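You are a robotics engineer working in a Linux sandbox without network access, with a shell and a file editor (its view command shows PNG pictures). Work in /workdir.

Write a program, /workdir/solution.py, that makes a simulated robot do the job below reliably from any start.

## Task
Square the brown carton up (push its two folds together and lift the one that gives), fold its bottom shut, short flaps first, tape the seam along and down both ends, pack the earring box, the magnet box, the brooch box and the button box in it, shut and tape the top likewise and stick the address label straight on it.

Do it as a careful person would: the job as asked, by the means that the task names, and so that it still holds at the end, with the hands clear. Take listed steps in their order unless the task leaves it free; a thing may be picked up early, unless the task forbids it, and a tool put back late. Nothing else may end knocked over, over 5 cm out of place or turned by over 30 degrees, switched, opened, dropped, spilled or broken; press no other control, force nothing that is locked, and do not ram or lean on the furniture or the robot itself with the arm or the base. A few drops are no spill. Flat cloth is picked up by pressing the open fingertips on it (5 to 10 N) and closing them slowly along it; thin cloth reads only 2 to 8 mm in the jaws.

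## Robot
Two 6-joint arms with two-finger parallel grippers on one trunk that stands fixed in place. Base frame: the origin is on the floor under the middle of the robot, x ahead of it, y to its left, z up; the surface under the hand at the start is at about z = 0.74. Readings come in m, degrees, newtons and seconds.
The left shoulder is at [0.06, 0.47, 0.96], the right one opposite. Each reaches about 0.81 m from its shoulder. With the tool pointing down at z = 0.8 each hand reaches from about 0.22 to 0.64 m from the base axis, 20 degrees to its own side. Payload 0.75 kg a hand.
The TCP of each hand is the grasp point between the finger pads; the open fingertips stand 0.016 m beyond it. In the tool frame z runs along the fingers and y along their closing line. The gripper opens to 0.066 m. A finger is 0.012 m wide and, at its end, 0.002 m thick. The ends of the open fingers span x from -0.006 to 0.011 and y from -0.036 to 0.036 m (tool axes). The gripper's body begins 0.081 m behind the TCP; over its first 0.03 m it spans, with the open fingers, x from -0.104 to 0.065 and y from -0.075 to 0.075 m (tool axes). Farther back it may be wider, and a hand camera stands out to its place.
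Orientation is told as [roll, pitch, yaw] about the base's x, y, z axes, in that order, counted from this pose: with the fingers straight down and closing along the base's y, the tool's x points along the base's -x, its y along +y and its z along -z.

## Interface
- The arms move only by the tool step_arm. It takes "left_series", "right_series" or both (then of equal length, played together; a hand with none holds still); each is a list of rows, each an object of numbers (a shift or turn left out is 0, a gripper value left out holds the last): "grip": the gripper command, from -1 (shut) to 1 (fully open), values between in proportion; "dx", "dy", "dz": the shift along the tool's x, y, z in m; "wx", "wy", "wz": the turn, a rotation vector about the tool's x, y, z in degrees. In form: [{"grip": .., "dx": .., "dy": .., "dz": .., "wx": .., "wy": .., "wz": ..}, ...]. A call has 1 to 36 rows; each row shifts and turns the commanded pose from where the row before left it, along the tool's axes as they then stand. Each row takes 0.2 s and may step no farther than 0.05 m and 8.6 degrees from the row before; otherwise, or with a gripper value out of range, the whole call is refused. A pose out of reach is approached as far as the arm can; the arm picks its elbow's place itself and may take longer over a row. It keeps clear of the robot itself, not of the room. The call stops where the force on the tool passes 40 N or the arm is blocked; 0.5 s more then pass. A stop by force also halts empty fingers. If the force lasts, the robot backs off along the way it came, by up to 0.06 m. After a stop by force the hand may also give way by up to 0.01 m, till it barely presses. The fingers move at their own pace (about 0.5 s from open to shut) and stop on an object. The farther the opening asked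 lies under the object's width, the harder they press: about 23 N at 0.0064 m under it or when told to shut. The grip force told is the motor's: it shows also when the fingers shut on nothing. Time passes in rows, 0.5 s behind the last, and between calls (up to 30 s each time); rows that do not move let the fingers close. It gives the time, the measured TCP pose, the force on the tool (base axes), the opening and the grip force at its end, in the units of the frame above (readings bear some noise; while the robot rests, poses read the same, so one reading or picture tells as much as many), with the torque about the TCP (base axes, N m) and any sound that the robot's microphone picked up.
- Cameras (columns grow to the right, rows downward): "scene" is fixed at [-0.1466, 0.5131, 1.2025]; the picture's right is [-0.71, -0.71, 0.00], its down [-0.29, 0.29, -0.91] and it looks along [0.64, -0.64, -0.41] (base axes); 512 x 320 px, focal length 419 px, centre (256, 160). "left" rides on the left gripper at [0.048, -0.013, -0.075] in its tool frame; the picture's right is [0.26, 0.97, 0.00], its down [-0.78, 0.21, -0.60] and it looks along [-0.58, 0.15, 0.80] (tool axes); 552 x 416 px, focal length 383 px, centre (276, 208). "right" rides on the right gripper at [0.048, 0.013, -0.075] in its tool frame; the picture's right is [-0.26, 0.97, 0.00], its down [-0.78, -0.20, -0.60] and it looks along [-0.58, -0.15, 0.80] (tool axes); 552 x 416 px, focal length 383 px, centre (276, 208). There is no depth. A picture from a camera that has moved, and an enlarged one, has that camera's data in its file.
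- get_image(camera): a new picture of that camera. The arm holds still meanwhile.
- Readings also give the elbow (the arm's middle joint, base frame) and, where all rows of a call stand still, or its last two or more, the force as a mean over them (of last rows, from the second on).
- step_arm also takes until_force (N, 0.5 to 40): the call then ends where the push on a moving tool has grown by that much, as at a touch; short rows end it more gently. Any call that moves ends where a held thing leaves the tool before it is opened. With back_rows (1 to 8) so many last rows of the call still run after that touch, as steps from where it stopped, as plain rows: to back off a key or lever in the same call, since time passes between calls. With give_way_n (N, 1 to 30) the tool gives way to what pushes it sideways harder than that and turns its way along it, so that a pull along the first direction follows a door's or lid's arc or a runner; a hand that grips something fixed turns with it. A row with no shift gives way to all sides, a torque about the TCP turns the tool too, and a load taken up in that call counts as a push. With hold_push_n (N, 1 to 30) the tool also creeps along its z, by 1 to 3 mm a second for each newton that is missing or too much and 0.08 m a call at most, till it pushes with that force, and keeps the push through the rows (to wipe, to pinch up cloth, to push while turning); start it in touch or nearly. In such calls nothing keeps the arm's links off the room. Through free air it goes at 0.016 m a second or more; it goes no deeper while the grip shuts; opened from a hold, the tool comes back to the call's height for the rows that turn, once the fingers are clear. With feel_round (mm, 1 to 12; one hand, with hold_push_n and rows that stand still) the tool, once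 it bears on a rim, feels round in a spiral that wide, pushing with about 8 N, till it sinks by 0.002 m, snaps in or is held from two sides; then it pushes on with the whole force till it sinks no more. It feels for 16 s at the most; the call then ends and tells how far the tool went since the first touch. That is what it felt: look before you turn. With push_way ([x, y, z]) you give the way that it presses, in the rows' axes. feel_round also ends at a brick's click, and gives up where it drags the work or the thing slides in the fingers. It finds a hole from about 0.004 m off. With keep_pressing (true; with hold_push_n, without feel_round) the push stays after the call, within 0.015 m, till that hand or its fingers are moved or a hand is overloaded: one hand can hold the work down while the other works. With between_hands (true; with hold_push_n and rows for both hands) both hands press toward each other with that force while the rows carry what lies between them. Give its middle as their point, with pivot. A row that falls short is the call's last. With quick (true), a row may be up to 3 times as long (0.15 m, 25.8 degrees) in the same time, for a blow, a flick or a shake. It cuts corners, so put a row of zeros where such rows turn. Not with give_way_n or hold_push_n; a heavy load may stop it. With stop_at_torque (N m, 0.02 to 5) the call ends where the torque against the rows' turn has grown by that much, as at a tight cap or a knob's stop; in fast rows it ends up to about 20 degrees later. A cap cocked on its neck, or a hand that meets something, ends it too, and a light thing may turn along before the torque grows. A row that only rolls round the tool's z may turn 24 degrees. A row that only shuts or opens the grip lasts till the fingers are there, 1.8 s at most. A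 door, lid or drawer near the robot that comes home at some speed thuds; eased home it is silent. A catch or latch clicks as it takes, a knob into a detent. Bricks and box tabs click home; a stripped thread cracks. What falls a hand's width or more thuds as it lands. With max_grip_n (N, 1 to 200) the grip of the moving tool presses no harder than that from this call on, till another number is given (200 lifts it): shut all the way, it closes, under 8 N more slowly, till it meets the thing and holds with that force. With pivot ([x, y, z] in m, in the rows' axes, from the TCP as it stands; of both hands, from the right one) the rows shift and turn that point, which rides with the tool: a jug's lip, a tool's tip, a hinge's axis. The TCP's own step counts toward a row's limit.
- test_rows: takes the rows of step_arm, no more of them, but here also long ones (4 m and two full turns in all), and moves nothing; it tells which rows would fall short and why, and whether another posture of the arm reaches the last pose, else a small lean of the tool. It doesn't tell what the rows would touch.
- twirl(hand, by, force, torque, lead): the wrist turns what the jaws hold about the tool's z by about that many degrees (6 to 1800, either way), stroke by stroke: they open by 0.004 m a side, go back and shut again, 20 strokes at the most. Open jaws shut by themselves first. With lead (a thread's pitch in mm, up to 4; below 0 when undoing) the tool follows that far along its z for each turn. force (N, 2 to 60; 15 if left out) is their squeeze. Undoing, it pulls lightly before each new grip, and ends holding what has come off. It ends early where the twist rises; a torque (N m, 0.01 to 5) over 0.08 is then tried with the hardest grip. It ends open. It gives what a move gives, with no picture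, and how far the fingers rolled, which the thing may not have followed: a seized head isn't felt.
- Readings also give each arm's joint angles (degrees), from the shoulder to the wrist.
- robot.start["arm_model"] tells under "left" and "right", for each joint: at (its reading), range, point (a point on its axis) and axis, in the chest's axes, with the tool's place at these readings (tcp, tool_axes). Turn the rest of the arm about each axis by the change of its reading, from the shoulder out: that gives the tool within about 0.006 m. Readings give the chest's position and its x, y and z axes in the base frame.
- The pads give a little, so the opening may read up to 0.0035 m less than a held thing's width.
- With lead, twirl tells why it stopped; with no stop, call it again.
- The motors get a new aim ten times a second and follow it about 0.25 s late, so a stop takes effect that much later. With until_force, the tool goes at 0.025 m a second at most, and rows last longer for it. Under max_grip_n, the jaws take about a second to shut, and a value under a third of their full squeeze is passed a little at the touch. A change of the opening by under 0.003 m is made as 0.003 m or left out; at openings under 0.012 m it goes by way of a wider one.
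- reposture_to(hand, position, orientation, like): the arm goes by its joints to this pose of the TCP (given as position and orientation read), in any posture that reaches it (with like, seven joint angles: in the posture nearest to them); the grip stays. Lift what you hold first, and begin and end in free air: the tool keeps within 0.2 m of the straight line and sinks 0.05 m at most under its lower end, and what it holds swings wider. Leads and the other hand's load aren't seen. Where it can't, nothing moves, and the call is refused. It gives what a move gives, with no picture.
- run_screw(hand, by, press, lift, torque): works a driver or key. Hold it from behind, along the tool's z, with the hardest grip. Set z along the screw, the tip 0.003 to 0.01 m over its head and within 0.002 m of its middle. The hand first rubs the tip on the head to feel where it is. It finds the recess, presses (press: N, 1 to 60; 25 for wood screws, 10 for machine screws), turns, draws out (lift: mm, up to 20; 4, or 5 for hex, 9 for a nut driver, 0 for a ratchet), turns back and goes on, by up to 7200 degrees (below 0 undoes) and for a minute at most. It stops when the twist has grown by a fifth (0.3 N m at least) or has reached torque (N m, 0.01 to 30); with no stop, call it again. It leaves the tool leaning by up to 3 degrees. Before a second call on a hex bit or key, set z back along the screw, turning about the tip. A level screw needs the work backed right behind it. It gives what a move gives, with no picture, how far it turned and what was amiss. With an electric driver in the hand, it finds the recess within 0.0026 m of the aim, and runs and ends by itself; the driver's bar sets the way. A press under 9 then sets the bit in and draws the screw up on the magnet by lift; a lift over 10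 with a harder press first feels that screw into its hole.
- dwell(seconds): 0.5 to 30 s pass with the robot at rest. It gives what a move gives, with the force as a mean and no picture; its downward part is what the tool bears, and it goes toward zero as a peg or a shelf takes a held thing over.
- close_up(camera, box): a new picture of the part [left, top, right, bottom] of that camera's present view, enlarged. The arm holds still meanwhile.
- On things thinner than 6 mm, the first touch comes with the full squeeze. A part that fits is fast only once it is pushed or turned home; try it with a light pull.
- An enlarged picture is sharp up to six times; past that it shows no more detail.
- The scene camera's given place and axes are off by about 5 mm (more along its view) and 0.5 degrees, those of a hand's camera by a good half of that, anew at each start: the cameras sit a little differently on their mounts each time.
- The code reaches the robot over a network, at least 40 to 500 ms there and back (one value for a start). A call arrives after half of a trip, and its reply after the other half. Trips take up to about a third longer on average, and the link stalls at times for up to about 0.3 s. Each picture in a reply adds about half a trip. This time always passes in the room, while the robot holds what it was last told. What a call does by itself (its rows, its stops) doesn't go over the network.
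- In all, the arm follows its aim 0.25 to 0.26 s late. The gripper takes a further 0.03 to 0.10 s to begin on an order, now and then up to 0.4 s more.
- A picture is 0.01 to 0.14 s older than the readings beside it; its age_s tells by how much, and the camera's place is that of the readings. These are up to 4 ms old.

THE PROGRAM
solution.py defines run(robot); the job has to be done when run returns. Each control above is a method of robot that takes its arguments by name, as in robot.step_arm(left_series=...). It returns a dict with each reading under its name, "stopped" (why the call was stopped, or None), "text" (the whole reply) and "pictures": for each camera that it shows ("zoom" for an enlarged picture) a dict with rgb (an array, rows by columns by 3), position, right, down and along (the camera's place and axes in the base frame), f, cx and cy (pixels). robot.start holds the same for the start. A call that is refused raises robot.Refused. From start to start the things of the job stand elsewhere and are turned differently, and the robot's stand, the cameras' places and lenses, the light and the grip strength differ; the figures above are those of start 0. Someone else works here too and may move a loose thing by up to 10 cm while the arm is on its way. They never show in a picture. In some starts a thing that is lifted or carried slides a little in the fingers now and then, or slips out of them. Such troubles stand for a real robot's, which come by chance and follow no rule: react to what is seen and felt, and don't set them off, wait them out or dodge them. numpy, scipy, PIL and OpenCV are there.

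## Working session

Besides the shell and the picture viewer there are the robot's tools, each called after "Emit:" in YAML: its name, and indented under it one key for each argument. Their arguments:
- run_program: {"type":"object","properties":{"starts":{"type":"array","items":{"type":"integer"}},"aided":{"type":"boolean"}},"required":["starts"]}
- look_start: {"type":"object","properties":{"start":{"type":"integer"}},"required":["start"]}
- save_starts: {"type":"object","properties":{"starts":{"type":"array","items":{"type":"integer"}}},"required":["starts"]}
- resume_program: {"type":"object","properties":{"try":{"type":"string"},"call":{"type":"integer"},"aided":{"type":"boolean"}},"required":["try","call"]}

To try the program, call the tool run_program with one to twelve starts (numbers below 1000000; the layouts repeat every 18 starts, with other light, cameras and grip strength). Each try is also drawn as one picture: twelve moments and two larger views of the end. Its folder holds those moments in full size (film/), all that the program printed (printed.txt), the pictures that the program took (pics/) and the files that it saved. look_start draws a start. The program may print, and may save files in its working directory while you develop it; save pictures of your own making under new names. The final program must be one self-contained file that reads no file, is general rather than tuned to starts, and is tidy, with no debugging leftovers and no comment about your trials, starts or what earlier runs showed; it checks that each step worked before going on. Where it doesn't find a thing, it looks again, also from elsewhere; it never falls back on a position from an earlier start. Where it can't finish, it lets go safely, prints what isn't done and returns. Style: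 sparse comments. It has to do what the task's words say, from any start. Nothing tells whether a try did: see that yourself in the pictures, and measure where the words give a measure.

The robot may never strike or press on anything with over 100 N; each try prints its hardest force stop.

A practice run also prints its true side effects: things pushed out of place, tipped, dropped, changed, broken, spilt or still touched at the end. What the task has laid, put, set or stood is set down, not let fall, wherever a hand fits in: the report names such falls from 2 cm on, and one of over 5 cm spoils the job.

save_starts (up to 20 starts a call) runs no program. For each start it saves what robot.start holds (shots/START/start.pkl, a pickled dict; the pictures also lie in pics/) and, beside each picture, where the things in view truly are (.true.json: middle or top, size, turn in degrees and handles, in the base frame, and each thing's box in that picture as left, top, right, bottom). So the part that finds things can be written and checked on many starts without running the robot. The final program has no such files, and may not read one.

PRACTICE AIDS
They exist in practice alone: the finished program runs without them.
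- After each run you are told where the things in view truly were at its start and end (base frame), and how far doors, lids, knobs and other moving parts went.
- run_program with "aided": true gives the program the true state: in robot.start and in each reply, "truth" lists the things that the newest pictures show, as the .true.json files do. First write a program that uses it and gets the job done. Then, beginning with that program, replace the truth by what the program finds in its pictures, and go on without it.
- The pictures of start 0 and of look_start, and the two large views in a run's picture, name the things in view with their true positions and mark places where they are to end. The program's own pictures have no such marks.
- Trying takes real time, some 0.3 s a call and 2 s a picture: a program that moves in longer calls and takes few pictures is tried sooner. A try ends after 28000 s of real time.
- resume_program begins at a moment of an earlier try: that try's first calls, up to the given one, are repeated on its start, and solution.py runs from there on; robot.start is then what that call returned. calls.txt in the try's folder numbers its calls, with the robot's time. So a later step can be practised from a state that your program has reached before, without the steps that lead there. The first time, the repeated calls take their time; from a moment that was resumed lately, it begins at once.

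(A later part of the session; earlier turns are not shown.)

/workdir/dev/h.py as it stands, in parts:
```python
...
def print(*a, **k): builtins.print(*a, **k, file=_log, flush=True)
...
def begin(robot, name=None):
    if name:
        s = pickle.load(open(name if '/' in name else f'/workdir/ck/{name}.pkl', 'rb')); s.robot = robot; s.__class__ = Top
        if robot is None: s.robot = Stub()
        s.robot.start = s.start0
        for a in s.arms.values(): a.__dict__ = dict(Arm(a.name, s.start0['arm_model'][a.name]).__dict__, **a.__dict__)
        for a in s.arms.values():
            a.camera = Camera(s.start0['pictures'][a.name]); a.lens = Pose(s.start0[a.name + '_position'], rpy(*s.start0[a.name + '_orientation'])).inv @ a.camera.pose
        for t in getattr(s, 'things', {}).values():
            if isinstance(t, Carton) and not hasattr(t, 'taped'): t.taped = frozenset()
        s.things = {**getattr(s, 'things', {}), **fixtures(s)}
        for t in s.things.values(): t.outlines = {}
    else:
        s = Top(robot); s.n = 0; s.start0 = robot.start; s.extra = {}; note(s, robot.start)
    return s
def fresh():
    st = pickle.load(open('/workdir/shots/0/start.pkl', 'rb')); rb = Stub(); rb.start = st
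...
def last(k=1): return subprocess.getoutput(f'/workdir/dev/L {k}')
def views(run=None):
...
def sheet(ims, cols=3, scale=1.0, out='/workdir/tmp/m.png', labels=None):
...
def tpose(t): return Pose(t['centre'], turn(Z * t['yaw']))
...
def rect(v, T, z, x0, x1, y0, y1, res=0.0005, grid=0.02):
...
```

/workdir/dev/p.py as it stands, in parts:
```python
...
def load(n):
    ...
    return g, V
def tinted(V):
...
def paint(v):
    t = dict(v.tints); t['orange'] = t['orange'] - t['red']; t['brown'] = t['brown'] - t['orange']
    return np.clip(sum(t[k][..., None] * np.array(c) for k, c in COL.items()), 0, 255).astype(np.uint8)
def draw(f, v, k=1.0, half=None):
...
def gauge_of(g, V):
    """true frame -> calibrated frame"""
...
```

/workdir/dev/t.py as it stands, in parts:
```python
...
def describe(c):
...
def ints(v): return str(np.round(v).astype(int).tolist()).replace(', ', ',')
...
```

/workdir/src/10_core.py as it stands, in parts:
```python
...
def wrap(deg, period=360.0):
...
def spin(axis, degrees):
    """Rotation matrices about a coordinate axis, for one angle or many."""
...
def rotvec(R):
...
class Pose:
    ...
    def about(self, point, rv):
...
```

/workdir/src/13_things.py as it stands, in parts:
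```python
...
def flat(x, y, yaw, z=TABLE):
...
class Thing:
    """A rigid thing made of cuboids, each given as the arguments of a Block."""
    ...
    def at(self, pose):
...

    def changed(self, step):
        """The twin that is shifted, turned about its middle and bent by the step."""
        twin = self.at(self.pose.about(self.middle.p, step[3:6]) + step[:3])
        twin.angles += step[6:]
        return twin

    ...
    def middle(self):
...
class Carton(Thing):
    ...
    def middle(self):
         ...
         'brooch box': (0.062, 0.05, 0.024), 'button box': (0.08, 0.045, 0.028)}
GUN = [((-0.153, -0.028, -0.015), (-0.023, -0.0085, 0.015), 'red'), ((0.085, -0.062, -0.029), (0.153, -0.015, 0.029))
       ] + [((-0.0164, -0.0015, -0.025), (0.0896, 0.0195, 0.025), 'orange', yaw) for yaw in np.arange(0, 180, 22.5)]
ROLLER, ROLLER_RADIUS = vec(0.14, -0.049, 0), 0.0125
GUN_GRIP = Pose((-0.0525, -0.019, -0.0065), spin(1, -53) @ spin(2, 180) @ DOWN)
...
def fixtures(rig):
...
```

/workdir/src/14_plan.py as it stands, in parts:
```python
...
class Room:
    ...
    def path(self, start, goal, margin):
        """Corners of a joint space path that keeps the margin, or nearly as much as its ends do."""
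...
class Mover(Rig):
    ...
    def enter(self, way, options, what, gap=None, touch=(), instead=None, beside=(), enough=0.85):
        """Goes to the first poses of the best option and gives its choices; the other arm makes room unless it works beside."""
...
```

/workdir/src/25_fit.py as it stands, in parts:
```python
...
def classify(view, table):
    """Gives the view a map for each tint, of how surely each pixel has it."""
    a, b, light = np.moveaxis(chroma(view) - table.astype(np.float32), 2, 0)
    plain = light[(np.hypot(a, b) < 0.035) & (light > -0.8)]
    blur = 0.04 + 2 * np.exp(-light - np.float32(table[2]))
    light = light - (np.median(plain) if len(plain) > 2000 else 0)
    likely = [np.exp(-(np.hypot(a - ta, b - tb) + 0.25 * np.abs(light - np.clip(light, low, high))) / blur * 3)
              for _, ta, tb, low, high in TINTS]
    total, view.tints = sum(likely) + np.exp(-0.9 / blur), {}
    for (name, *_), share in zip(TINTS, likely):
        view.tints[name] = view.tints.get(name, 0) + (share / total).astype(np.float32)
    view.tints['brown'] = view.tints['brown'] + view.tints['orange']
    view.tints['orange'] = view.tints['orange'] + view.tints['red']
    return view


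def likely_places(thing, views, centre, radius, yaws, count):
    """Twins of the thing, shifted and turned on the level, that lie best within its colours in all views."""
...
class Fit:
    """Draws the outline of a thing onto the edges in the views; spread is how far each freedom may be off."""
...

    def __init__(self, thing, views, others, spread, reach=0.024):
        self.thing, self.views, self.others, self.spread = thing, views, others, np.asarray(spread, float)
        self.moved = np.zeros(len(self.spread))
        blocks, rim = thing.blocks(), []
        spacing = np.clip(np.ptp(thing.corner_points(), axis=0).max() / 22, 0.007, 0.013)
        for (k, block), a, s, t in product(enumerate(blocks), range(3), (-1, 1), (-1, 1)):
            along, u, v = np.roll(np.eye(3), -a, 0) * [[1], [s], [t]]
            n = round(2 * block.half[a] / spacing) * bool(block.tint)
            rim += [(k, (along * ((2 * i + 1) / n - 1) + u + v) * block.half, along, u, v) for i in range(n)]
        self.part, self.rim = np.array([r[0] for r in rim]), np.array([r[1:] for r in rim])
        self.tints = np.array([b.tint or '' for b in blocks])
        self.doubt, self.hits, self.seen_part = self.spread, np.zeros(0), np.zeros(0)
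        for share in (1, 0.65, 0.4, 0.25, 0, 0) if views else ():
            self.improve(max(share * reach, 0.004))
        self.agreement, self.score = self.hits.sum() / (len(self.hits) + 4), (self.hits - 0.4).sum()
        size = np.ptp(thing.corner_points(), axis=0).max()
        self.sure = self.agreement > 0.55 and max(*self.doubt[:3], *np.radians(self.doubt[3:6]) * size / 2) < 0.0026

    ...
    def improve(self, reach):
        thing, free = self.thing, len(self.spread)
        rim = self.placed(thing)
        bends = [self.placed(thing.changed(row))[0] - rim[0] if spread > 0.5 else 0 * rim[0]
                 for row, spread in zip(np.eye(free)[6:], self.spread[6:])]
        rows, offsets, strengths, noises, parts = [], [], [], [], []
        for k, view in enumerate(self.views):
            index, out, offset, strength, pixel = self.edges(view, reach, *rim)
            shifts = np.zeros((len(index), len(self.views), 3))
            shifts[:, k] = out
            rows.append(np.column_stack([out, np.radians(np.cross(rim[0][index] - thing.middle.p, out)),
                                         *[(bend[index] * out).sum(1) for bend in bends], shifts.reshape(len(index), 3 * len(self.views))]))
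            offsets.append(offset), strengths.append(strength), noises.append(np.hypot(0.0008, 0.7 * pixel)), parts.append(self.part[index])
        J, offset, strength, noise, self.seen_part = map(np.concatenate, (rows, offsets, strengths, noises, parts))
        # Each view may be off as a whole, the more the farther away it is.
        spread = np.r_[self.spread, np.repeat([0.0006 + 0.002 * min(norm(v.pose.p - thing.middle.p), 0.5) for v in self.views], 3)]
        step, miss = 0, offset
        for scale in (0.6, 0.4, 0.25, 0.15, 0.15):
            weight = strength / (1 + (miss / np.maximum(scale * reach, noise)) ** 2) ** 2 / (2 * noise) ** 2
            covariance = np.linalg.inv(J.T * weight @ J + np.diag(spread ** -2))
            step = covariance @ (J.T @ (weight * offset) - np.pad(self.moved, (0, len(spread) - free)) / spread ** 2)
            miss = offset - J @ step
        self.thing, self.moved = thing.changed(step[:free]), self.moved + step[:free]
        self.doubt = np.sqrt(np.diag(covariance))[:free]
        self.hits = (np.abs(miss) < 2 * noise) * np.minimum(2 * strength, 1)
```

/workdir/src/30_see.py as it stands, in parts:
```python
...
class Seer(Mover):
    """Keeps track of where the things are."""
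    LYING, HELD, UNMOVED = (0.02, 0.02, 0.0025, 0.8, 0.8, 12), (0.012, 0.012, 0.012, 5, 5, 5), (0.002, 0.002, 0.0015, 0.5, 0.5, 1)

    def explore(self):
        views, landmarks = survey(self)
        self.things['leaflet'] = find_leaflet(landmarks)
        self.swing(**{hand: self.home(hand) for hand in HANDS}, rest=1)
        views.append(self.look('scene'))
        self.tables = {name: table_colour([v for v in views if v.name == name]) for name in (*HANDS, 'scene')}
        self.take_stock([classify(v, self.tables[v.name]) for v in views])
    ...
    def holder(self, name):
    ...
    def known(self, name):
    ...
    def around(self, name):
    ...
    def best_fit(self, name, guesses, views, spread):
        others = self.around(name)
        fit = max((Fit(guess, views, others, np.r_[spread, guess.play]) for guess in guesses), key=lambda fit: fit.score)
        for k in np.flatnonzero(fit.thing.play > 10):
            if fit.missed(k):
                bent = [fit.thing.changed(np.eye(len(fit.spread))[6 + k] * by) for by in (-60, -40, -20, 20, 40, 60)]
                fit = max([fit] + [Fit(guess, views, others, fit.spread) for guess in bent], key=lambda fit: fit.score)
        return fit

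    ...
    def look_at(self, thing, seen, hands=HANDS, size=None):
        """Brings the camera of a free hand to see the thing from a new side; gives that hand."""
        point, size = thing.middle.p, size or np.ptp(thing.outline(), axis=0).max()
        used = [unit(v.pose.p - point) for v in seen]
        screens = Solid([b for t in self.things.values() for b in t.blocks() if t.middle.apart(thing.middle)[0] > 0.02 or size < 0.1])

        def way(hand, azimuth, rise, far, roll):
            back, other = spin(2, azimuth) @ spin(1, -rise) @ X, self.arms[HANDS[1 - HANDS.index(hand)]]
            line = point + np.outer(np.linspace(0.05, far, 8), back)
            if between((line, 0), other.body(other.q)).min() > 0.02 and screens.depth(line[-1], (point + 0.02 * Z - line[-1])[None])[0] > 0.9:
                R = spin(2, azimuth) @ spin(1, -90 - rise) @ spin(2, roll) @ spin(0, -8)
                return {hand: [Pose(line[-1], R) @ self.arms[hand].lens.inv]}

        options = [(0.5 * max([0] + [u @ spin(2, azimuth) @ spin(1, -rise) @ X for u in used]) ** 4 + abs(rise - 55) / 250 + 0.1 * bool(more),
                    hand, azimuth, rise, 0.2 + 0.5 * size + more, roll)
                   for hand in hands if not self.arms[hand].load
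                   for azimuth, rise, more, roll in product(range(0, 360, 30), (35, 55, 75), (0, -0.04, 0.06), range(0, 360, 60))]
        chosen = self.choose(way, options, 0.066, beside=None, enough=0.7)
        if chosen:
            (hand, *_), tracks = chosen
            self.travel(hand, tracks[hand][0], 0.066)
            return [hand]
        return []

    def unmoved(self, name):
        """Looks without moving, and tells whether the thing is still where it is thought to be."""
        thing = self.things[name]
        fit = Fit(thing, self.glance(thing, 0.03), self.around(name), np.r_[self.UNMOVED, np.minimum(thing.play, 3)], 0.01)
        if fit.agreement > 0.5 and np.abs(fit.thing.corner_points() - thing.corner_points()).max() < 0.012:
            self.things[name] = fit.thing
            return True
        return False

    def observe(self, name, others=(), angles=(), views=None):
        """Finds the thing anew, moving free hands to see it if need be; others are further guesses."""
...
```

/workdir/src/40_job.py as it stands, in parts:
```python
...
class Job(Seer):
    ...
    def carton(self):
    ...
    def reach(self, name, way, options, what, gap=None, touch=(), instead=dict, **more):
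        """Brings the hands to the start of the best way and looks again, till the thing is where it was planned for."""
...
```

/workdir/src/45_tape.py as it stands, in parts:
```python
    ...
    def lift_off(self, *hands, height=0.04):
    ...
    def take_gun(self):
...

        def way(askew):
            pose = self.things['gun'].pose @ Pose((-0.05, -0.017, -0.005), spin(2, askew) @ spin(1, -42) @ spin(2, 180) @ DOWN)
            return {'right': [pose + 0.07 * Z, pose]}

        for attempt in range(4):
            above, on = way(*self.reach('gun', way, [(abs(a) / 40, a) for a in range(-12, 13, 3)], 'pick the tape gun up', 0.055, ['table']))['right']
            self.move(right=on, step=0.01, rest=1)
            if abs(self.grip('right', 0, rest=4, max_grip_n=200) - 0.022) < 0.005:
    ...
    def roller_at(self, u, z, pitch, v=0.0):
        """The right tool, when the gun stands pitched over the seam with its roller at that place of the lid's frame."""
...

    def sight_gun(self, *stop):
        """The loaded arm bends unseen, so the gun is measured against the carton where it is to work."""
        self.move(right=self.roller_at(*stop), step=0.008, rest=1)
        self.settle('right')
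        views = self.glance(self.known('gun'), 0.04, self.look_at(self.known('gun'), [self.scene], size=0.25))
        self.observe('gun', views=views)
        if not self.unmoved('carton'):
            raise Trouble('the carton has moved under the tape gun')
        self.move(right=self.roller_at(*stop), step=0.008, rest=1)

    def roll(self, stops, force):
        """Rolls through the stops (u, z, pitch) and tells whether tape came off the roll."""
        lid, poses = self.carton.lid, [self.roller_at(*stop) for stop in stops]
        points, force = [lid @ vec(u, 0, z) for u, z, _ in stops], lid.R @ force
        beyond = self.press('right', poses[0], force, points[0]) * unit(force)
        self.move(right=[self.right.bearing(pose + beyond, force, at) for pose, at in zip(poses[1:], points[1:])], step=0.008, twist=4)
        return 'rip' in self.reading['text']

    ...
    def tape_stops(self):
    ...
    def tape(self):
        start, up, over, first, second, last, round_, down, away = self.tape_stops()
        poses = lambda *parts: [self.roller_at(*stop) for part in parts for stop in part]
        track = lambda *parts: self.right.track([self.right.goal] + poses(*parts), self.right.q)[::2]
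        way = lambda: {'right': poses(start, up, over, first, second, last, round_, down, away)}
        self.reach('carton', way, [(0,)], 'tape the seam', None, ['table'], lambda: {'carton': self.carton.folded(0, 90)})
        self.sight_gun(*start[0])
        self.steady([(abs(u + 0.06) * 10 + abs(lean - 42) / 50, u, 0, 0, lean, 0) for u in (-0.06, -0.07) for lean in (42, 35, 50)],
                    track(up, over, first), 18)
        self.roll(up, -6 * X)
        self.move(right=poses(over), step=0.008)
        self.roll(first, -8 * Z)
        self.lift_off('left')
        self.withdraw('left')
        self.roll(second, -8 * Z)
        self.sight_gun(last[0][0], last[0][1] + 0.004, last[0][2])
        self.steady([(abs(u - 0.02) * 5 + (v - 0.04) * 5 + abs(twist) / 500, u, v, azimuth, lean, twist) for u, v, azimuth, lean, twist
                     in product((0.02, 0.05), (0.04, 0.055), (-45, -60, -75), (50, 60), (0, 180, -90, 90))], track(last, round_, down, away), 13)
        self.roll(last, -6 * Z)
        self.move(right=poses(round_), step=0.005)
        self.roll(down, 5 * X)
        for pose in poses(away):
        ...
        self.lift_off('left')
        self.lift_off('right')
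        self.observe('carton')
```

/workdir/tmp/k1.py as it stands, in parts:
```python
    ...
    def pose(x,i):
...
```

View /workdir/tmp/m.png

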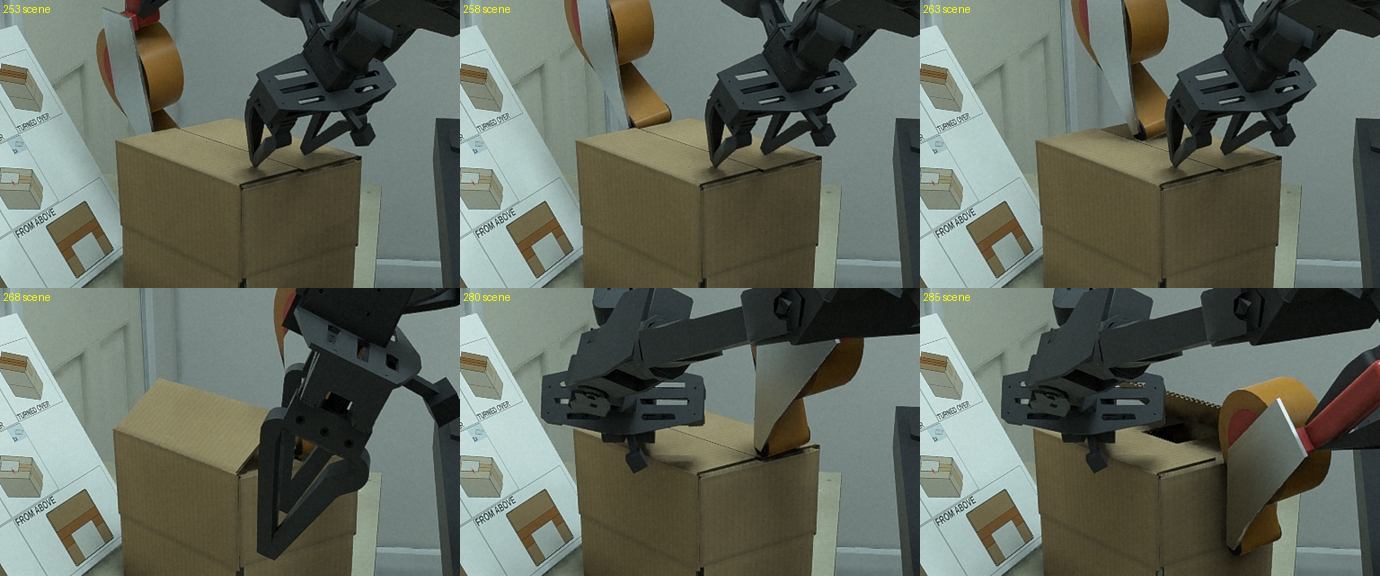

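```bash
cd /workdir
python3 - <<'E'
import re
def sub(f,a,b,n=1):
    s=open(f).read(); assert a in s,(f,a); open(f,'w').write(s.replace(a,b,n))
f='src/13_things.py'
sub(f,'''    def changed(self, step):
        """The twin that is shifted, turned about its middle and bent by the step."""
        twin = self.at(self.pose.about(self.middle.p, step[3:6]) + step[:3])
''','''    def changed(self, step, frame=None):
        """The twin that is shifted, turned and bent by the step, about its middle or in the given frame."""
        frame = frame or Pose(self.middle.p)
        twin = self.at(self.pose.about(frame.p, frame.R @ step[3:6]) + frame.R @ step[:3])
''')
f='src/25_fit.py'
sub(f,'''others, spread, reach=0.024):
        self.thing, self.views, self.others, self.spread = thing, views, others, np.asarray(spread, float)
''','''others, spread, frame=None, reach=0.024):
        self.thing, self.views, self.others, self.spread, self.frame = thing, views, others, np.asarray(spread, float), frame
''')
sub(f,'''        thing, free = self.thing, len(self.spread)
''','''        thing, free, frame = self.thing, len(self.spread), self.frame or Pose(self.thing.middle.p)
''')
sub(f,'''np.column_stack([out, np.radians(np.cross(rim[0][index] - thing.middle.p, out)),''','''np.column_stack([out @ frame.R, np.radians(np.cross(rim[0][index] - frame.p, out)) @ frame.R,''')
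sub(f,'thing.changed(step[:free]), self.moved','thing.changed(step[:free], frame), self.moved')
f='src/30_see.py'
sub(f,"(0.012, 0.012, 0.012, 5, 5, 5)","(0.008, 0.002, 0.008, 1.2, 8, 1.2)")
sub(f,'''        others = self.around(name)
        fit = max((Fit(guess, views, others, np.r_[spread, guess.play]) for guess in guesses), key=lambda fit: fit.score)
''','''        others, arm = self.around(name), self.holder(name)
        if arm:
            guesses = [guess.changed(vec(0, 0, 0, 0, swing, 0), arm.now) for guess in guesses for swing in (0, -9, 9)]
        fit = max((Fit(guess, views, others, np.r_[spread, guess.play], arm and arm.now) for guess in guesses), key=lambda fit: fit.score)
''')
sub(f,"np.minimum(thing.play, 3)], 0.01)","np.minimum(thing.play, 3)], reach=0.01)")
E
cat > tmp/e.py <<'E'
import sys; sys.path.insert(0,'/workdir/dev')
from p import *
g=begin(None,'/workdir/runs/066_start1/ck_trouble_1.pkl'); V=views('066_start1')
W=[classify(V[n],g.tables[V[n].name]) for n in (247,248)]
th=g.known('gun'); t=V[248].truth['red tape gun']
for ws in (W,W[:1],W[1:]):
    f=g.best_fit('gun',[th],ws,g.HELD)
    G=f.thing.pose.inv@g.right.now
    print(f.agreement,len(f.hits),f.doubt,f.sure,'grip',G.p, rotvec(G.R@GUN_GRIP.R.T))
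    print(' centre',f.thing.pose.inv@(g.gauge@vec(*t['centre'])),'handle',f.thing.pose.inv@(g.gauge@vec(*t['handles'][0])))
    if ws is W: F=f
sheet([draw(F,v,1.3) for v in W]+[cv2.resize(paint(v),None,fx=1.3,fy=1.3) for v in W],2)
t=views('067_start1')[317].truth['red tape gun']; print(t, tpose(t).inv@vec(*t['handles'][0]))
E
python3 tmp/e.py
```

```text
0.3220338983050847 55 [0.0013 0.0011 0.0019 1.1352 1.0084 1.1645] False grip [-0.0478 -0.018  -0.0034] [-0.1312  6.8996  0.137 ]
 centre [-0.0011 -0.0032 -0.0002] handle [-0.0937 -0.0225 -0.0016]
0.43478260869565216 19 [0.0019 0.0016 0.0042 0.9582 3.6973 1.1808] False grip [-0.0458 -0.0193 -0.0051] [ -0.0944 -10.812   -0.2274]
 centre [-0.0022 -0.0048  0.0122] handle [-0.0901 -0.0235 -0.0172]
0.3272412841958457 39 [0.0027 0.002  0.0021 1.1575 1.0231 1.1898] False grip [-0.049  -0.0191 -0.0047] [-0.0166  7.078  -0.0199]
 centre [-0.0022 -0.0045 -0.0016] handle [-0.0949 -0.0236 -0.0027]
{'name': 'red tape gun', 'centre': [0.496, -0.44, 0.769], 'size': [0.307, 0.125, 0.058], 'yaw': 12.0, 'tilt': 0, 'foot_top_z': [0.74, 0.798], 'handles': [[0.409, -0.477, 0.769]], 'n': 317} [-0.0928 -0.0181  0.    ]
```

View /workdir/tmp/m.png

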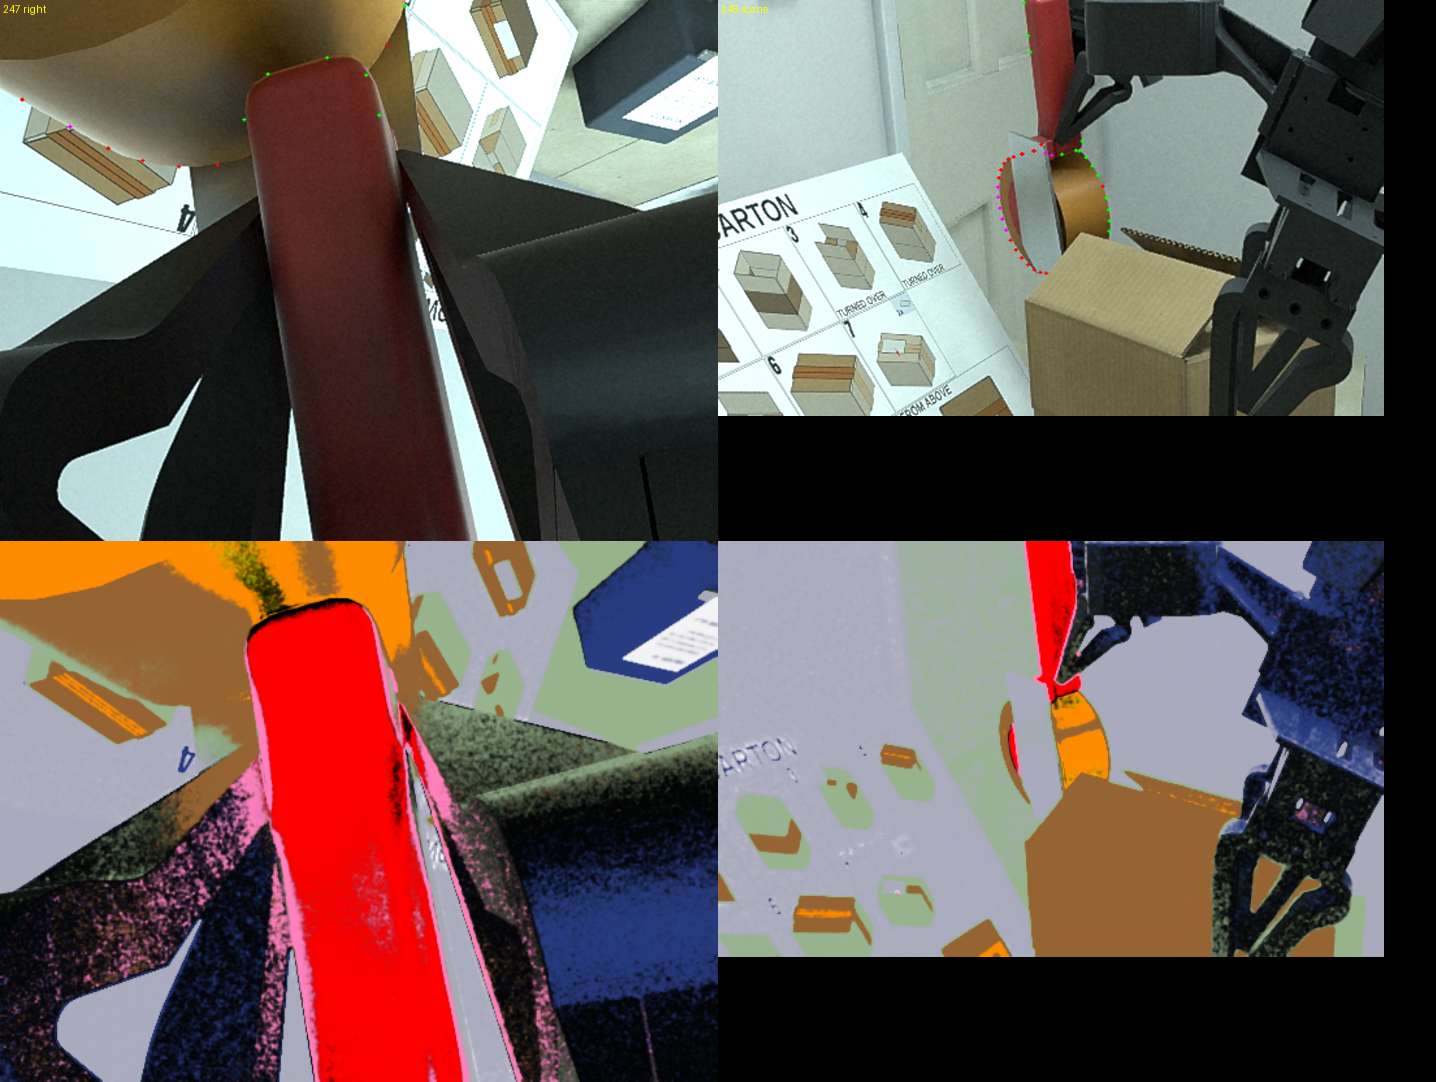

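```bash
cd /workdir; cat > tmp/e.py <<'E'
import sys; sys.path.insert(0,'/workdir/dev')
from p import *
g=begin(None,'gun_1'); V=views('067_start1'); ims=[]
def true_gun(t,guess):
    c,h=g.gauge@vec(*t['centre']),g.gauge@vec(*t['handles'][0])
    R=Rotation.align_vectors([h-c,guess],[vec(-0.0928,-0.0181,0),Z],weights=[np.inf,1])[0].as_matrix()
    return Pose(c,R)
for n in (285,280):
    P=true_gun(V[n].truth['red tape gun'],-g.carton.lid.R[:,1])
    ims.append(rect(V[n],P,-0.029,-0.08,0.17,-0.08,0.08,0.0004))
W=views('066_start1')
for n in (232,):
    P=g.gun_home
    ims.append(rect(W[n],P,-0.027,-0.08,0.17,-0.08,0.08,0.0004))
for n in (315,316):
    t=V[n].truth.get('red tape gun')
    if t: ims.append(rect(V[n],g.gauge@tpose(t),-0.027,-0.08,0.17,-0.08,0.08,0.0004))
sheet(ims,2)
E
python3 tmp/e.py
```

```text
(no output)
```

View /workdir/tmp/m.png

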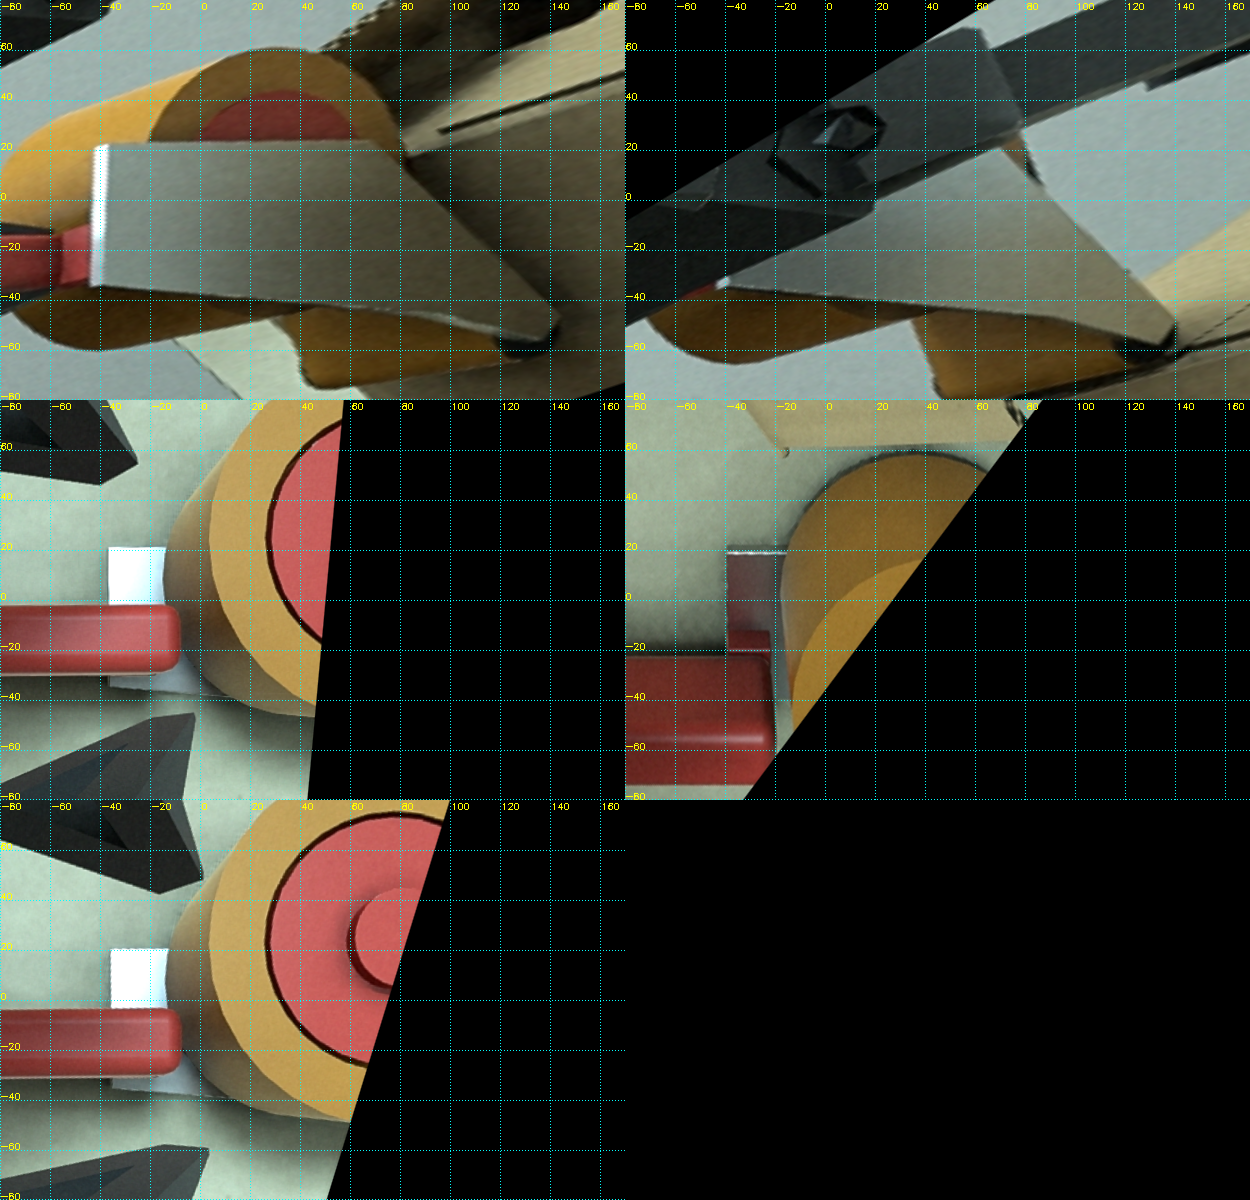

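```bash
cd /workdir; python3 - <<'E'
def sub(f,a,b,n=1):
    s=open(f).read(); assert a in s,(f,a); open(f,'w').write(s.replace(a,b,n))
sub('src/13_things.py','''((0.085, -0.062, -0.029), (0.153, -0.015, 0.029))
       ] +''','''((0.085, -0.062, -0.029), (0.153, -0.015, 0.029)),
       ((-0.037, -0.037, -0.029), (0.08, 0.022, -0.026))
       ] +''')
sub('src/25_fit.py','''    view.tints['brown'] = view.tints['brown'] + view.tints['orange']
    view.tints['orange'] = view.tints['orange'] + view.tints['red']
''','''    brown, orange = view.tints['brown'], view.tints['orange']
    view.tints.update(brown=brown + orange, orange=0.6 * brown + orange + view.tints['red'])
''')
sub('dev/p.py',"t['orange'] = t['orange'] - t['red']; t['brown'] = t['brown'] - t['orange']","t['orange'] = (t['orange'] - t['red'] - 0.6 * t['brown']) / 0.4; t['brown'] = t['brown'] - t['orange']")
sub('dev/h.py',"        for t in s.things.values(): t.outlines = {}\n","        for t in s.things.values(): t.outlines = {}\n        if 'gun' in s.things: s.things['gun'].parts = GUN\n        for a in s.arms.values():\n            if a.load and a.load[0] == 'gun': a.load[1].parts = GUN; a.load[1].outlines = {}\n")
E
cat > dev/sub.py <<'E'
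def sub(f,a,b,n=1):
    f = f if '/' in f else __import__('glob').glob(f'/workdir/src/{f}*')[0]
    s=open(f).read(); assert a in s,(f,a); open(f,'w').write(s.replace(a,b,n))
E
cat > tmp/e.py <<'E'
import sys; sys.path.insert(0,'/workdir/dev')
from p import *
g=begin(None,'/workdir/runs/066_start1/ck_trouble_1.pkl'); V=views('066_start1')
W=[classify(V[n],g.tables[V[n].name]) for n in (247,248)]
th=g.known('gun'); t=V[248].truth['red tape gun']
for ws in (W,W[:1],W[1:]):
    f=g.best_fit('gun',[th],ws,g.HELD)
    G=f.thing.pose.inv@g.right.now
    print(round(f.agreement,2),len(f.hits),f.doubt,f.sure,'grip',G.p, rotvec(G.R@GUN_GRIP.R.T))
    print(' centre',f.thing.pose.inv@(g.gauge@vec(*t['centre'])),'handle',f.thing.pose.inv@(g.gauge@vec(*t['handles'][0])))
for n in range(18):
    g,V=load(n); T=g.things['gun']; tinted(V); G=gauge_of(g,V); g.things=fixtures(g)
    f=g.best_fit('gun',likely_places(Thing(flat(0,0,0,TABLE+0.029),GUN),V,(0.47,-0.12),(0.24,0.55),np.arange(0,360,10),4),V,g.LYING)
    print(n,round(f.agreement,2),len(f.hits),f.sure,ints((f.thing.pose.p-G@T.pose.p)*1000),round(wrap(f.thing.yaw-T.at(G@T.pose).yaw),1), describe(f.thing))
E
python3 tmp/e.py
```

```text
0.71 48 [0.0014 0.0011 0.0018 0.8303 0.8287 0.9326] True grip [-0.048  -0.0179 -0.0036] [-0.5253  7.4471 -0.0508]
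 centre [-0.0012 -0.0033 -0.0009] handle [-0.0939 -0.0223 -0.0013]
0.63 16 [0.0022 0.0013 0.0041 1.0382 3.057  1.136 ] False grip [-0.0499 -0.0183 -0.0002] [-0.0197  6.1362  0.273 ]
 centre [-0.0032 -0.0034  0.0037] handle [-0.0957 -0.0229  0.001 ]
0.75 32 [0.0026 0.002  0.002  0.9125 0.8545 1.0023] False grip [-0.0492 -0.0193 -0.0049] [-0.3999  7.6276 -0.3482]
 centre [-0.0023 -0.0049 -0.0023] handle [-0.0951 -0.0234 -0.0024]
0 0.81 465 True [-1,-1,-1] -0.5 [525,-547,767] yaw 11
1 0.81 491 True [1,-1,-1] -0.0 [491,-442,772] yaw 7
2 0.77 360 True [0,-2,0] -0.3 [452,-601,771] yaw 9
3 0.74 403 True [0,-1,-3] 0.4 [523,-555,773] yaw 7
4 0.83 451 True [0,-1,0] -0.1 [522,-558,767] yaw -3
5 0.83 477 True [0,1,-1] -0.7 [589,-475,773] yaw 5
6 0.86 476 True [0,1,-1] -0.2 [447,-537,768] yaw 1
7 0.87 414 True [-1,0,-1] -0.4 [424,-509,772] yaw -0
8 0.76 374 True [0,0,-3] -0.4 [467,-592,772] yaw 9
9 0.76 346 True [0,0,0] -0.4 [456,-582,766] yaw 3
10 0.87 436 True [0,-1,0] 0.3 [495,-528,772] yaw -4
11 0.78 473 True [0,-1,-1] -0.5 [493,-411,775] yaw -2
12 0.78 469 True [0,1,0] 0.4 [514,-532,767] yaw 14
13 0.76 422 True [0,-1,-1] 0.0 [478,-543,770] yaw 10
14 0.81 402 True [0,1,0] 0.3 [450,-516,771] yaw 10
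15 0.81 508 True [0,2,-1] -0.1 [522,-487,773] yaw 10
16 0.84 393 True [0,1,1] 0.1 [434,-492,769] yaw 14
17 0.79 460 True [0,1,-2] 0.1 [496,-523,768] yaw 9
```

```bash
cd /workdir; PYTHONPATH=dev python3 - <<'E'
from sub import sub
sub('30',"product(range(0, 360, 30), (35, 55, 75), (0, -0.04, 0.06), range(0, 360, 60))]","product(range(0, 360, 30), (35, 55, 75) if point[2] < 0.95 else (-5, 15, 35),\n                                                             (0, -0.04, 0.06), range(0, 360, 60))]")
sub('45','''        def way(askew):
            pose = self.things['gun'].pose @ Pose((-0.05, -0.017, -0.005), spin(2, askew) @ spin(1, -42) @ spin(2, 180) @ DOWN)
            return {'right': [pose + 0.07 * Z, pose]}

        for attempt in range(4):
            above, on = way(*self.reach('gun', way, [(abs(a) / 40, a) for a in range(-12, 13, 3)], 'pick the tape gun up', 0.055, ['table']))['right']
''','''        def way(askew, tilt):
            pose = self.things['gun'].pose @ Pose((-0.05, -0.017, -0.005), spin(2, askew) @ spin(1, -tilt) @ spin(2, 180) @ DOWN)
            return {'right': [pose + 0.07 * Z, pose]}

        options = [(abs(askew) / 40 + (48 - tilt) / 40, askew, tilt) for askew in range(-12, 13, 3) for tilt in (48, 42)]
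        for attempt in range(4):
            above, on = way(*self.reach('gun', way, options, 'pick the tape gun up', 0.055, ['table'], lambda: {'gun': None}))['right']
''')
s=open('src/45_tape.py').read()
a=s.index('    def sight_gun'); b=s.index('    def roll(')
s=s[:a]+'''    def sight_gun(self):
        """Measures how the gun has come to lie in the fingers, holding it upright over the carton."""
        way = lambda u, z, pitch: {'right': [self.roller_at(u, z, pitch)]}
        self.enter(way, [(abs(pitch - 80) / 100 + z, u, z, pitch) for u, z, pitch in product((0.13, 0.05), (0.09, 0.12), (80, 60))], 'hold the gun up')
        self.observe('gun')

'''+s[b:]
s=s.replace("        self.sight_gun(*start[0])\n","").replace("        self.sight_gun(last[0][0], last[0][1] + 0.004, last[0][2])\n","")
s=s.replace("        start, up, over, first, second, last, round_, down, away = self.tape_stops()\n","        start, up, over, first, second, last, round_, down, away = self.tape_stops()\n        self.sight_gun()\n")
s=s.replace("        self.lift_off('right')\n        self.observe('carton')","        self.lift_off('right')\n        self.observe('carton')\n        self.sight_gun()")
open('src/45_tape.py','w').write(s)
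E
sed -n 1,200p src/45_tape.py | grep -n "gun': None"; dev/go "gun_1" "spy(g,'roll','steady'); steps(g,'seal','seal')"; dev/dry
```

```text
27:            above, on = way(*self.reach('gun', way, options, 'pick the tape gun up', 0.055, ['table'], lambda: {'gun': None}))['right']
== seal 238
#238 hold the gun up: [0.13, 0.09, 80] {r: (36, 39)} 0s
#240 tape the seam: [] {r: (32, 25)} 0s
#243 hold the carton: [-0.06, 0, 0, 50, 0] {l: (34, 20)} 0s
#254 hold the carton: [0.02, 0.055, -45, 60, 0] {l: (18, 13)} 1s
#275 hold the gun up: [0.13, 0.09, 80] {r: (36, 62)} 0s
#276 put the tape gun back: [0, 0, 5] {r: (11, 18)} 0s
dry ok
```

Emit:
resume_program:
  try: "066_start1"
  call: 238
  aided: true

```text
start 1: the program ran to its end; ended at 679 s after 73 calls; force stops 0; side effects: order gun is still touched; picture: runs/068_start1/film.png
truly, at the start (base frame, m): brown carton middle [0.426, -0.021, 0.742], turned -97.0 degrees; earring box middle [0.309, 0.33, 0.753], turned -161.0 degrees; brown carton inside top [0.384, -0.016, 0.818], turned -97.0 degrees; magnet box middle [0.36, 0.175, 0.755], turned -72.0 degrees; brooch box middle [0.467, 0.209, 0.752], turned 169.0 degrees; button box middle [0.445, 0.319, 0.754], turned 4.0 degrees; address label middle [0.567, 0.21, 0.815], turned -76.0 degrees; brown carton front bottom flap middle [0.34, -0.011, 0.742], turned to 0.0 degrees (shut 90.0, open 0.0); brown carton left bottom flap middle [0.348, 0.018, 0.748], turned to 0.0 degrees (shut 90.0, open 0.0); brown carton back bottom flap middle [0.323, -0.16, 0.751], turned to 0.0 degrees (shut 90.0, open 0.0); brown carton left wall middle [0.43, 0.009, 0.748], turned to 2.0 degrees (shut 90.0, open 0.0); brown carton back wall middle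 [0.409, -0.17, 0.751], turned to 178.0 degrees (shut 90.0, open 0.0); brown carton left top flap middle [0.511, -0.001, 0.748], turned to 0.0 degrees (shut 90.0, open 0.0); brown carton front top flap middle [0.512, -0.031, 0.742], turned to 0.0 degrees (shut 90.0, open 0.0); brown carton back top flap middle [0.495, -0.18, 0.751], turned to 0.0 degrees (shut 90.0, open 0.0); carton leaflet middle [0.684, -0.096, 0.873], turned -101.0 degrees
truly, at the end (base frame, m): brown carton middle [0.292, -0.027, 0.864], turned -21.0 degrees; earring box middle [0.309, 0.33, 0.753], turned -161.0 degrees; brown carton inside top [0.319, 0.045, 0.906], turned -21.0 degrees; magnet box middle [0.271, 0.249, 0.755], turned -88.0 degrees; brooch box middle [0.361, 0.252, 0.752], turned -90.0 degrees; button box middle [0.445, 0.319, 0.754], turned 4.0 degrees; address label middle [0.568, 0.21, 0.815], turned -76.0 degrees; red tape gun middle [0.455, -0.014, 1.126], turned 22.0 degrees; brown carton left bottom flap middle [0.252, 0.072, 0.908], turned to 89.7 degrees (shut 90.0, open 0.0); brown carton front bottom flap middle [0.305, 0.009, 0.912], turned to 89.9 degrees (shut 90.0, open 0.0); brown carton left wall middle [0.216, 0.084, 0.864], turned to 92.3 degrees (shut 90.0, open 0.0); brown carton back bottom flap middle [0.327, 0.083, 0.912], turned to 90.0 degrees (shut 90.0, open 0.0); brown carton right bottom flap middle [0.38, 0.02, 0.908], turned to 89.7 degrees (shut 90.0, open 0.0); brown carton back wall middle [0.34, 0.119, 0.864], turned to 87.7 degrees (shut 90.0, open 0.0); brown carton left top flap middle [0.217, 0.084, 0.782], turned to 1.3 degrees (shut 90.0, open 0.0); brown carton front top flap middle [0.291, -0.028, 0.778], turned to -1.1 degrees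 (shut 90.0, open 0.0)
truly, parts that move: brown carton front bottom flap turns from 90 (shut) to 0 (open) degrees: 0 at the start, 0 to 90.3 on the way, 89.9 at the end; brown carton left bottom flap turns from 90 (shut) to 0 (open) degrees: 0 at the start, 0 to 90.1 on the way, 89.7 at the end; brown carton back bottom flap turns from 90 (shut) to 0 (open) degrees: 0 at the start, 0 to 90.3 on the way, 90 at the end; brown carton left wall turns from 90 (shut) to 0 (open) degrees: 2 at the start, 2 to 92.4 on the way, 92.3 at the end; brown carton back wall turns from 90 (shut) to 0 (open) degrees: 178 at the start, 87.6 to 178 on the way, 87.7 at the end; brown carton left top flap turns from 90 (shut) to 0 (open) degrees: 0 at the start, 0 to 1.3 on the way, 1.3 at the end; brown carton front top flap turns from 90 (shut) to 0 (open) degrees: 0 at the start, -1.1 to 0 on the way, -1.1 at the end; brown carton back top flap turns from 90 (shut) to 0 (open) degrees: 0 at the start, -2.8 to 0.5 on the way, 0.5 at the end
```

```bash
cd /workdir; cat $(dev/L)/log.txt | cut -c1-260; dev/sv -c 4 -s 0.7 -16
```

```text
== seal 238
#238 hold the gun up: [0.13, 0.09, 80] {r: (36, 39)} 0s
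   obs #241-244 gun [509,-241,1160] yaw -93 d26 a0.61/93 s1.2 err [2,-2,-1] 1s
#244 tape the seam: [] {r: (39, 25)} 0s
   unm #247-247 carton [401,-138,865] yaw -42 roll 0 [87,51,85,51,90,2,0,0,0] d1 a0.84/96 s1.8 err [1,-3,-1] -0.0  0s
#249 hold the carton: [-0.07, 0, 0, 42, 0] {l: (33, 18)} 0s
   steady -> None #253 [398,-138,866] yaw -42 roll 0 [87,90,90,90,90,2,0,-2,1] F [-2,-1,26] [-6,-1,-4] gap 0.0218 gun true-model [-2,-1,0] roller [140,2,-61]
   TEXT 257 ['heard: rip']
   roll -> True #258 [398,-138,866] yaw -42 roll 0 [87,90,90,90,90,2,0,-2,1] F [-2,1,24] [6,-3,-12] gap 0.0218 gun true-model [0,0,1] roller [109,-1,-6]
   TEXT 260 ['heard: rip']
   TEXT 261 ['heard: rip']
   roll -> False #264 [398,-138,866] yaw -42 roll 0 [87,90,90,90,90,2,0,-3,1] F [-4,2,23] [20,1,1] gap 0.0273 gun true-model [8,0,7] roller [69,-9,-12]
   TEXT 265 ['heard: snap']
   roll -> False #271 [294,10,877] yaw -28 roll 2 [92,90,90,90,90,2,0,-1,0] F [3,-4,0] [9,-15,-2] gap 0.0226 gun true-model [5,5,-1] roller [-70,1,-5]
#271 hold the carton: [0.02, 0.055, -45, 60, -90] {l: (18, 13)} 1s
   steady -> None #280 [294,11,878] yaw -27 roll 2 [92,90,90,90,90,2,0,-1,0] F [4,-2,2] [8,-7,1] gap 0.023 gun true-model [5,5,-2] roller [-71,2,-4]
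   roll -> False #283 [287,18,889] yaw -25 roll 1 [92,90,90,90,90,2,0,-1,0] F [1,-1,2] [9,-16,-1] gap 0.0226 gun true-model [5,5,-1] roller [-84,3,19]
   roll -> False #289 [299,21,865] yaw -23 roll 0 [92,90,90,90,90,2,0,0,0] F [0,2,2] [8,1,16] gap 0.0242 gun true-model [6,5,1] roller [-62,14,-29]
   obs #303-308 carton [306,31,865] yaw -22 roll -0 [93,86,86,157,139,2,-1,3,2] d245 a0.78/305 s1.2 err [1,1,-1] -0.5 [0,-3,-3,67,50,3,-1,3,1] 7s
#308 hold the gun up: [0.13, 0.09, 80] {r: (29, 51)} 0s
   obs #310-311 gun [448,-25,1153] yaw -22 d0 a0.82/47 s2.8 err [-5,-9,24] 1s
TROUBLE the gun is not to be seen
MARK trouble_1 call 311 068_start1
[241, 242, 244, 247, 253, 258, 264, 271, 280, 283, 289, 303, 304, 307, 308, 310, 311]
```

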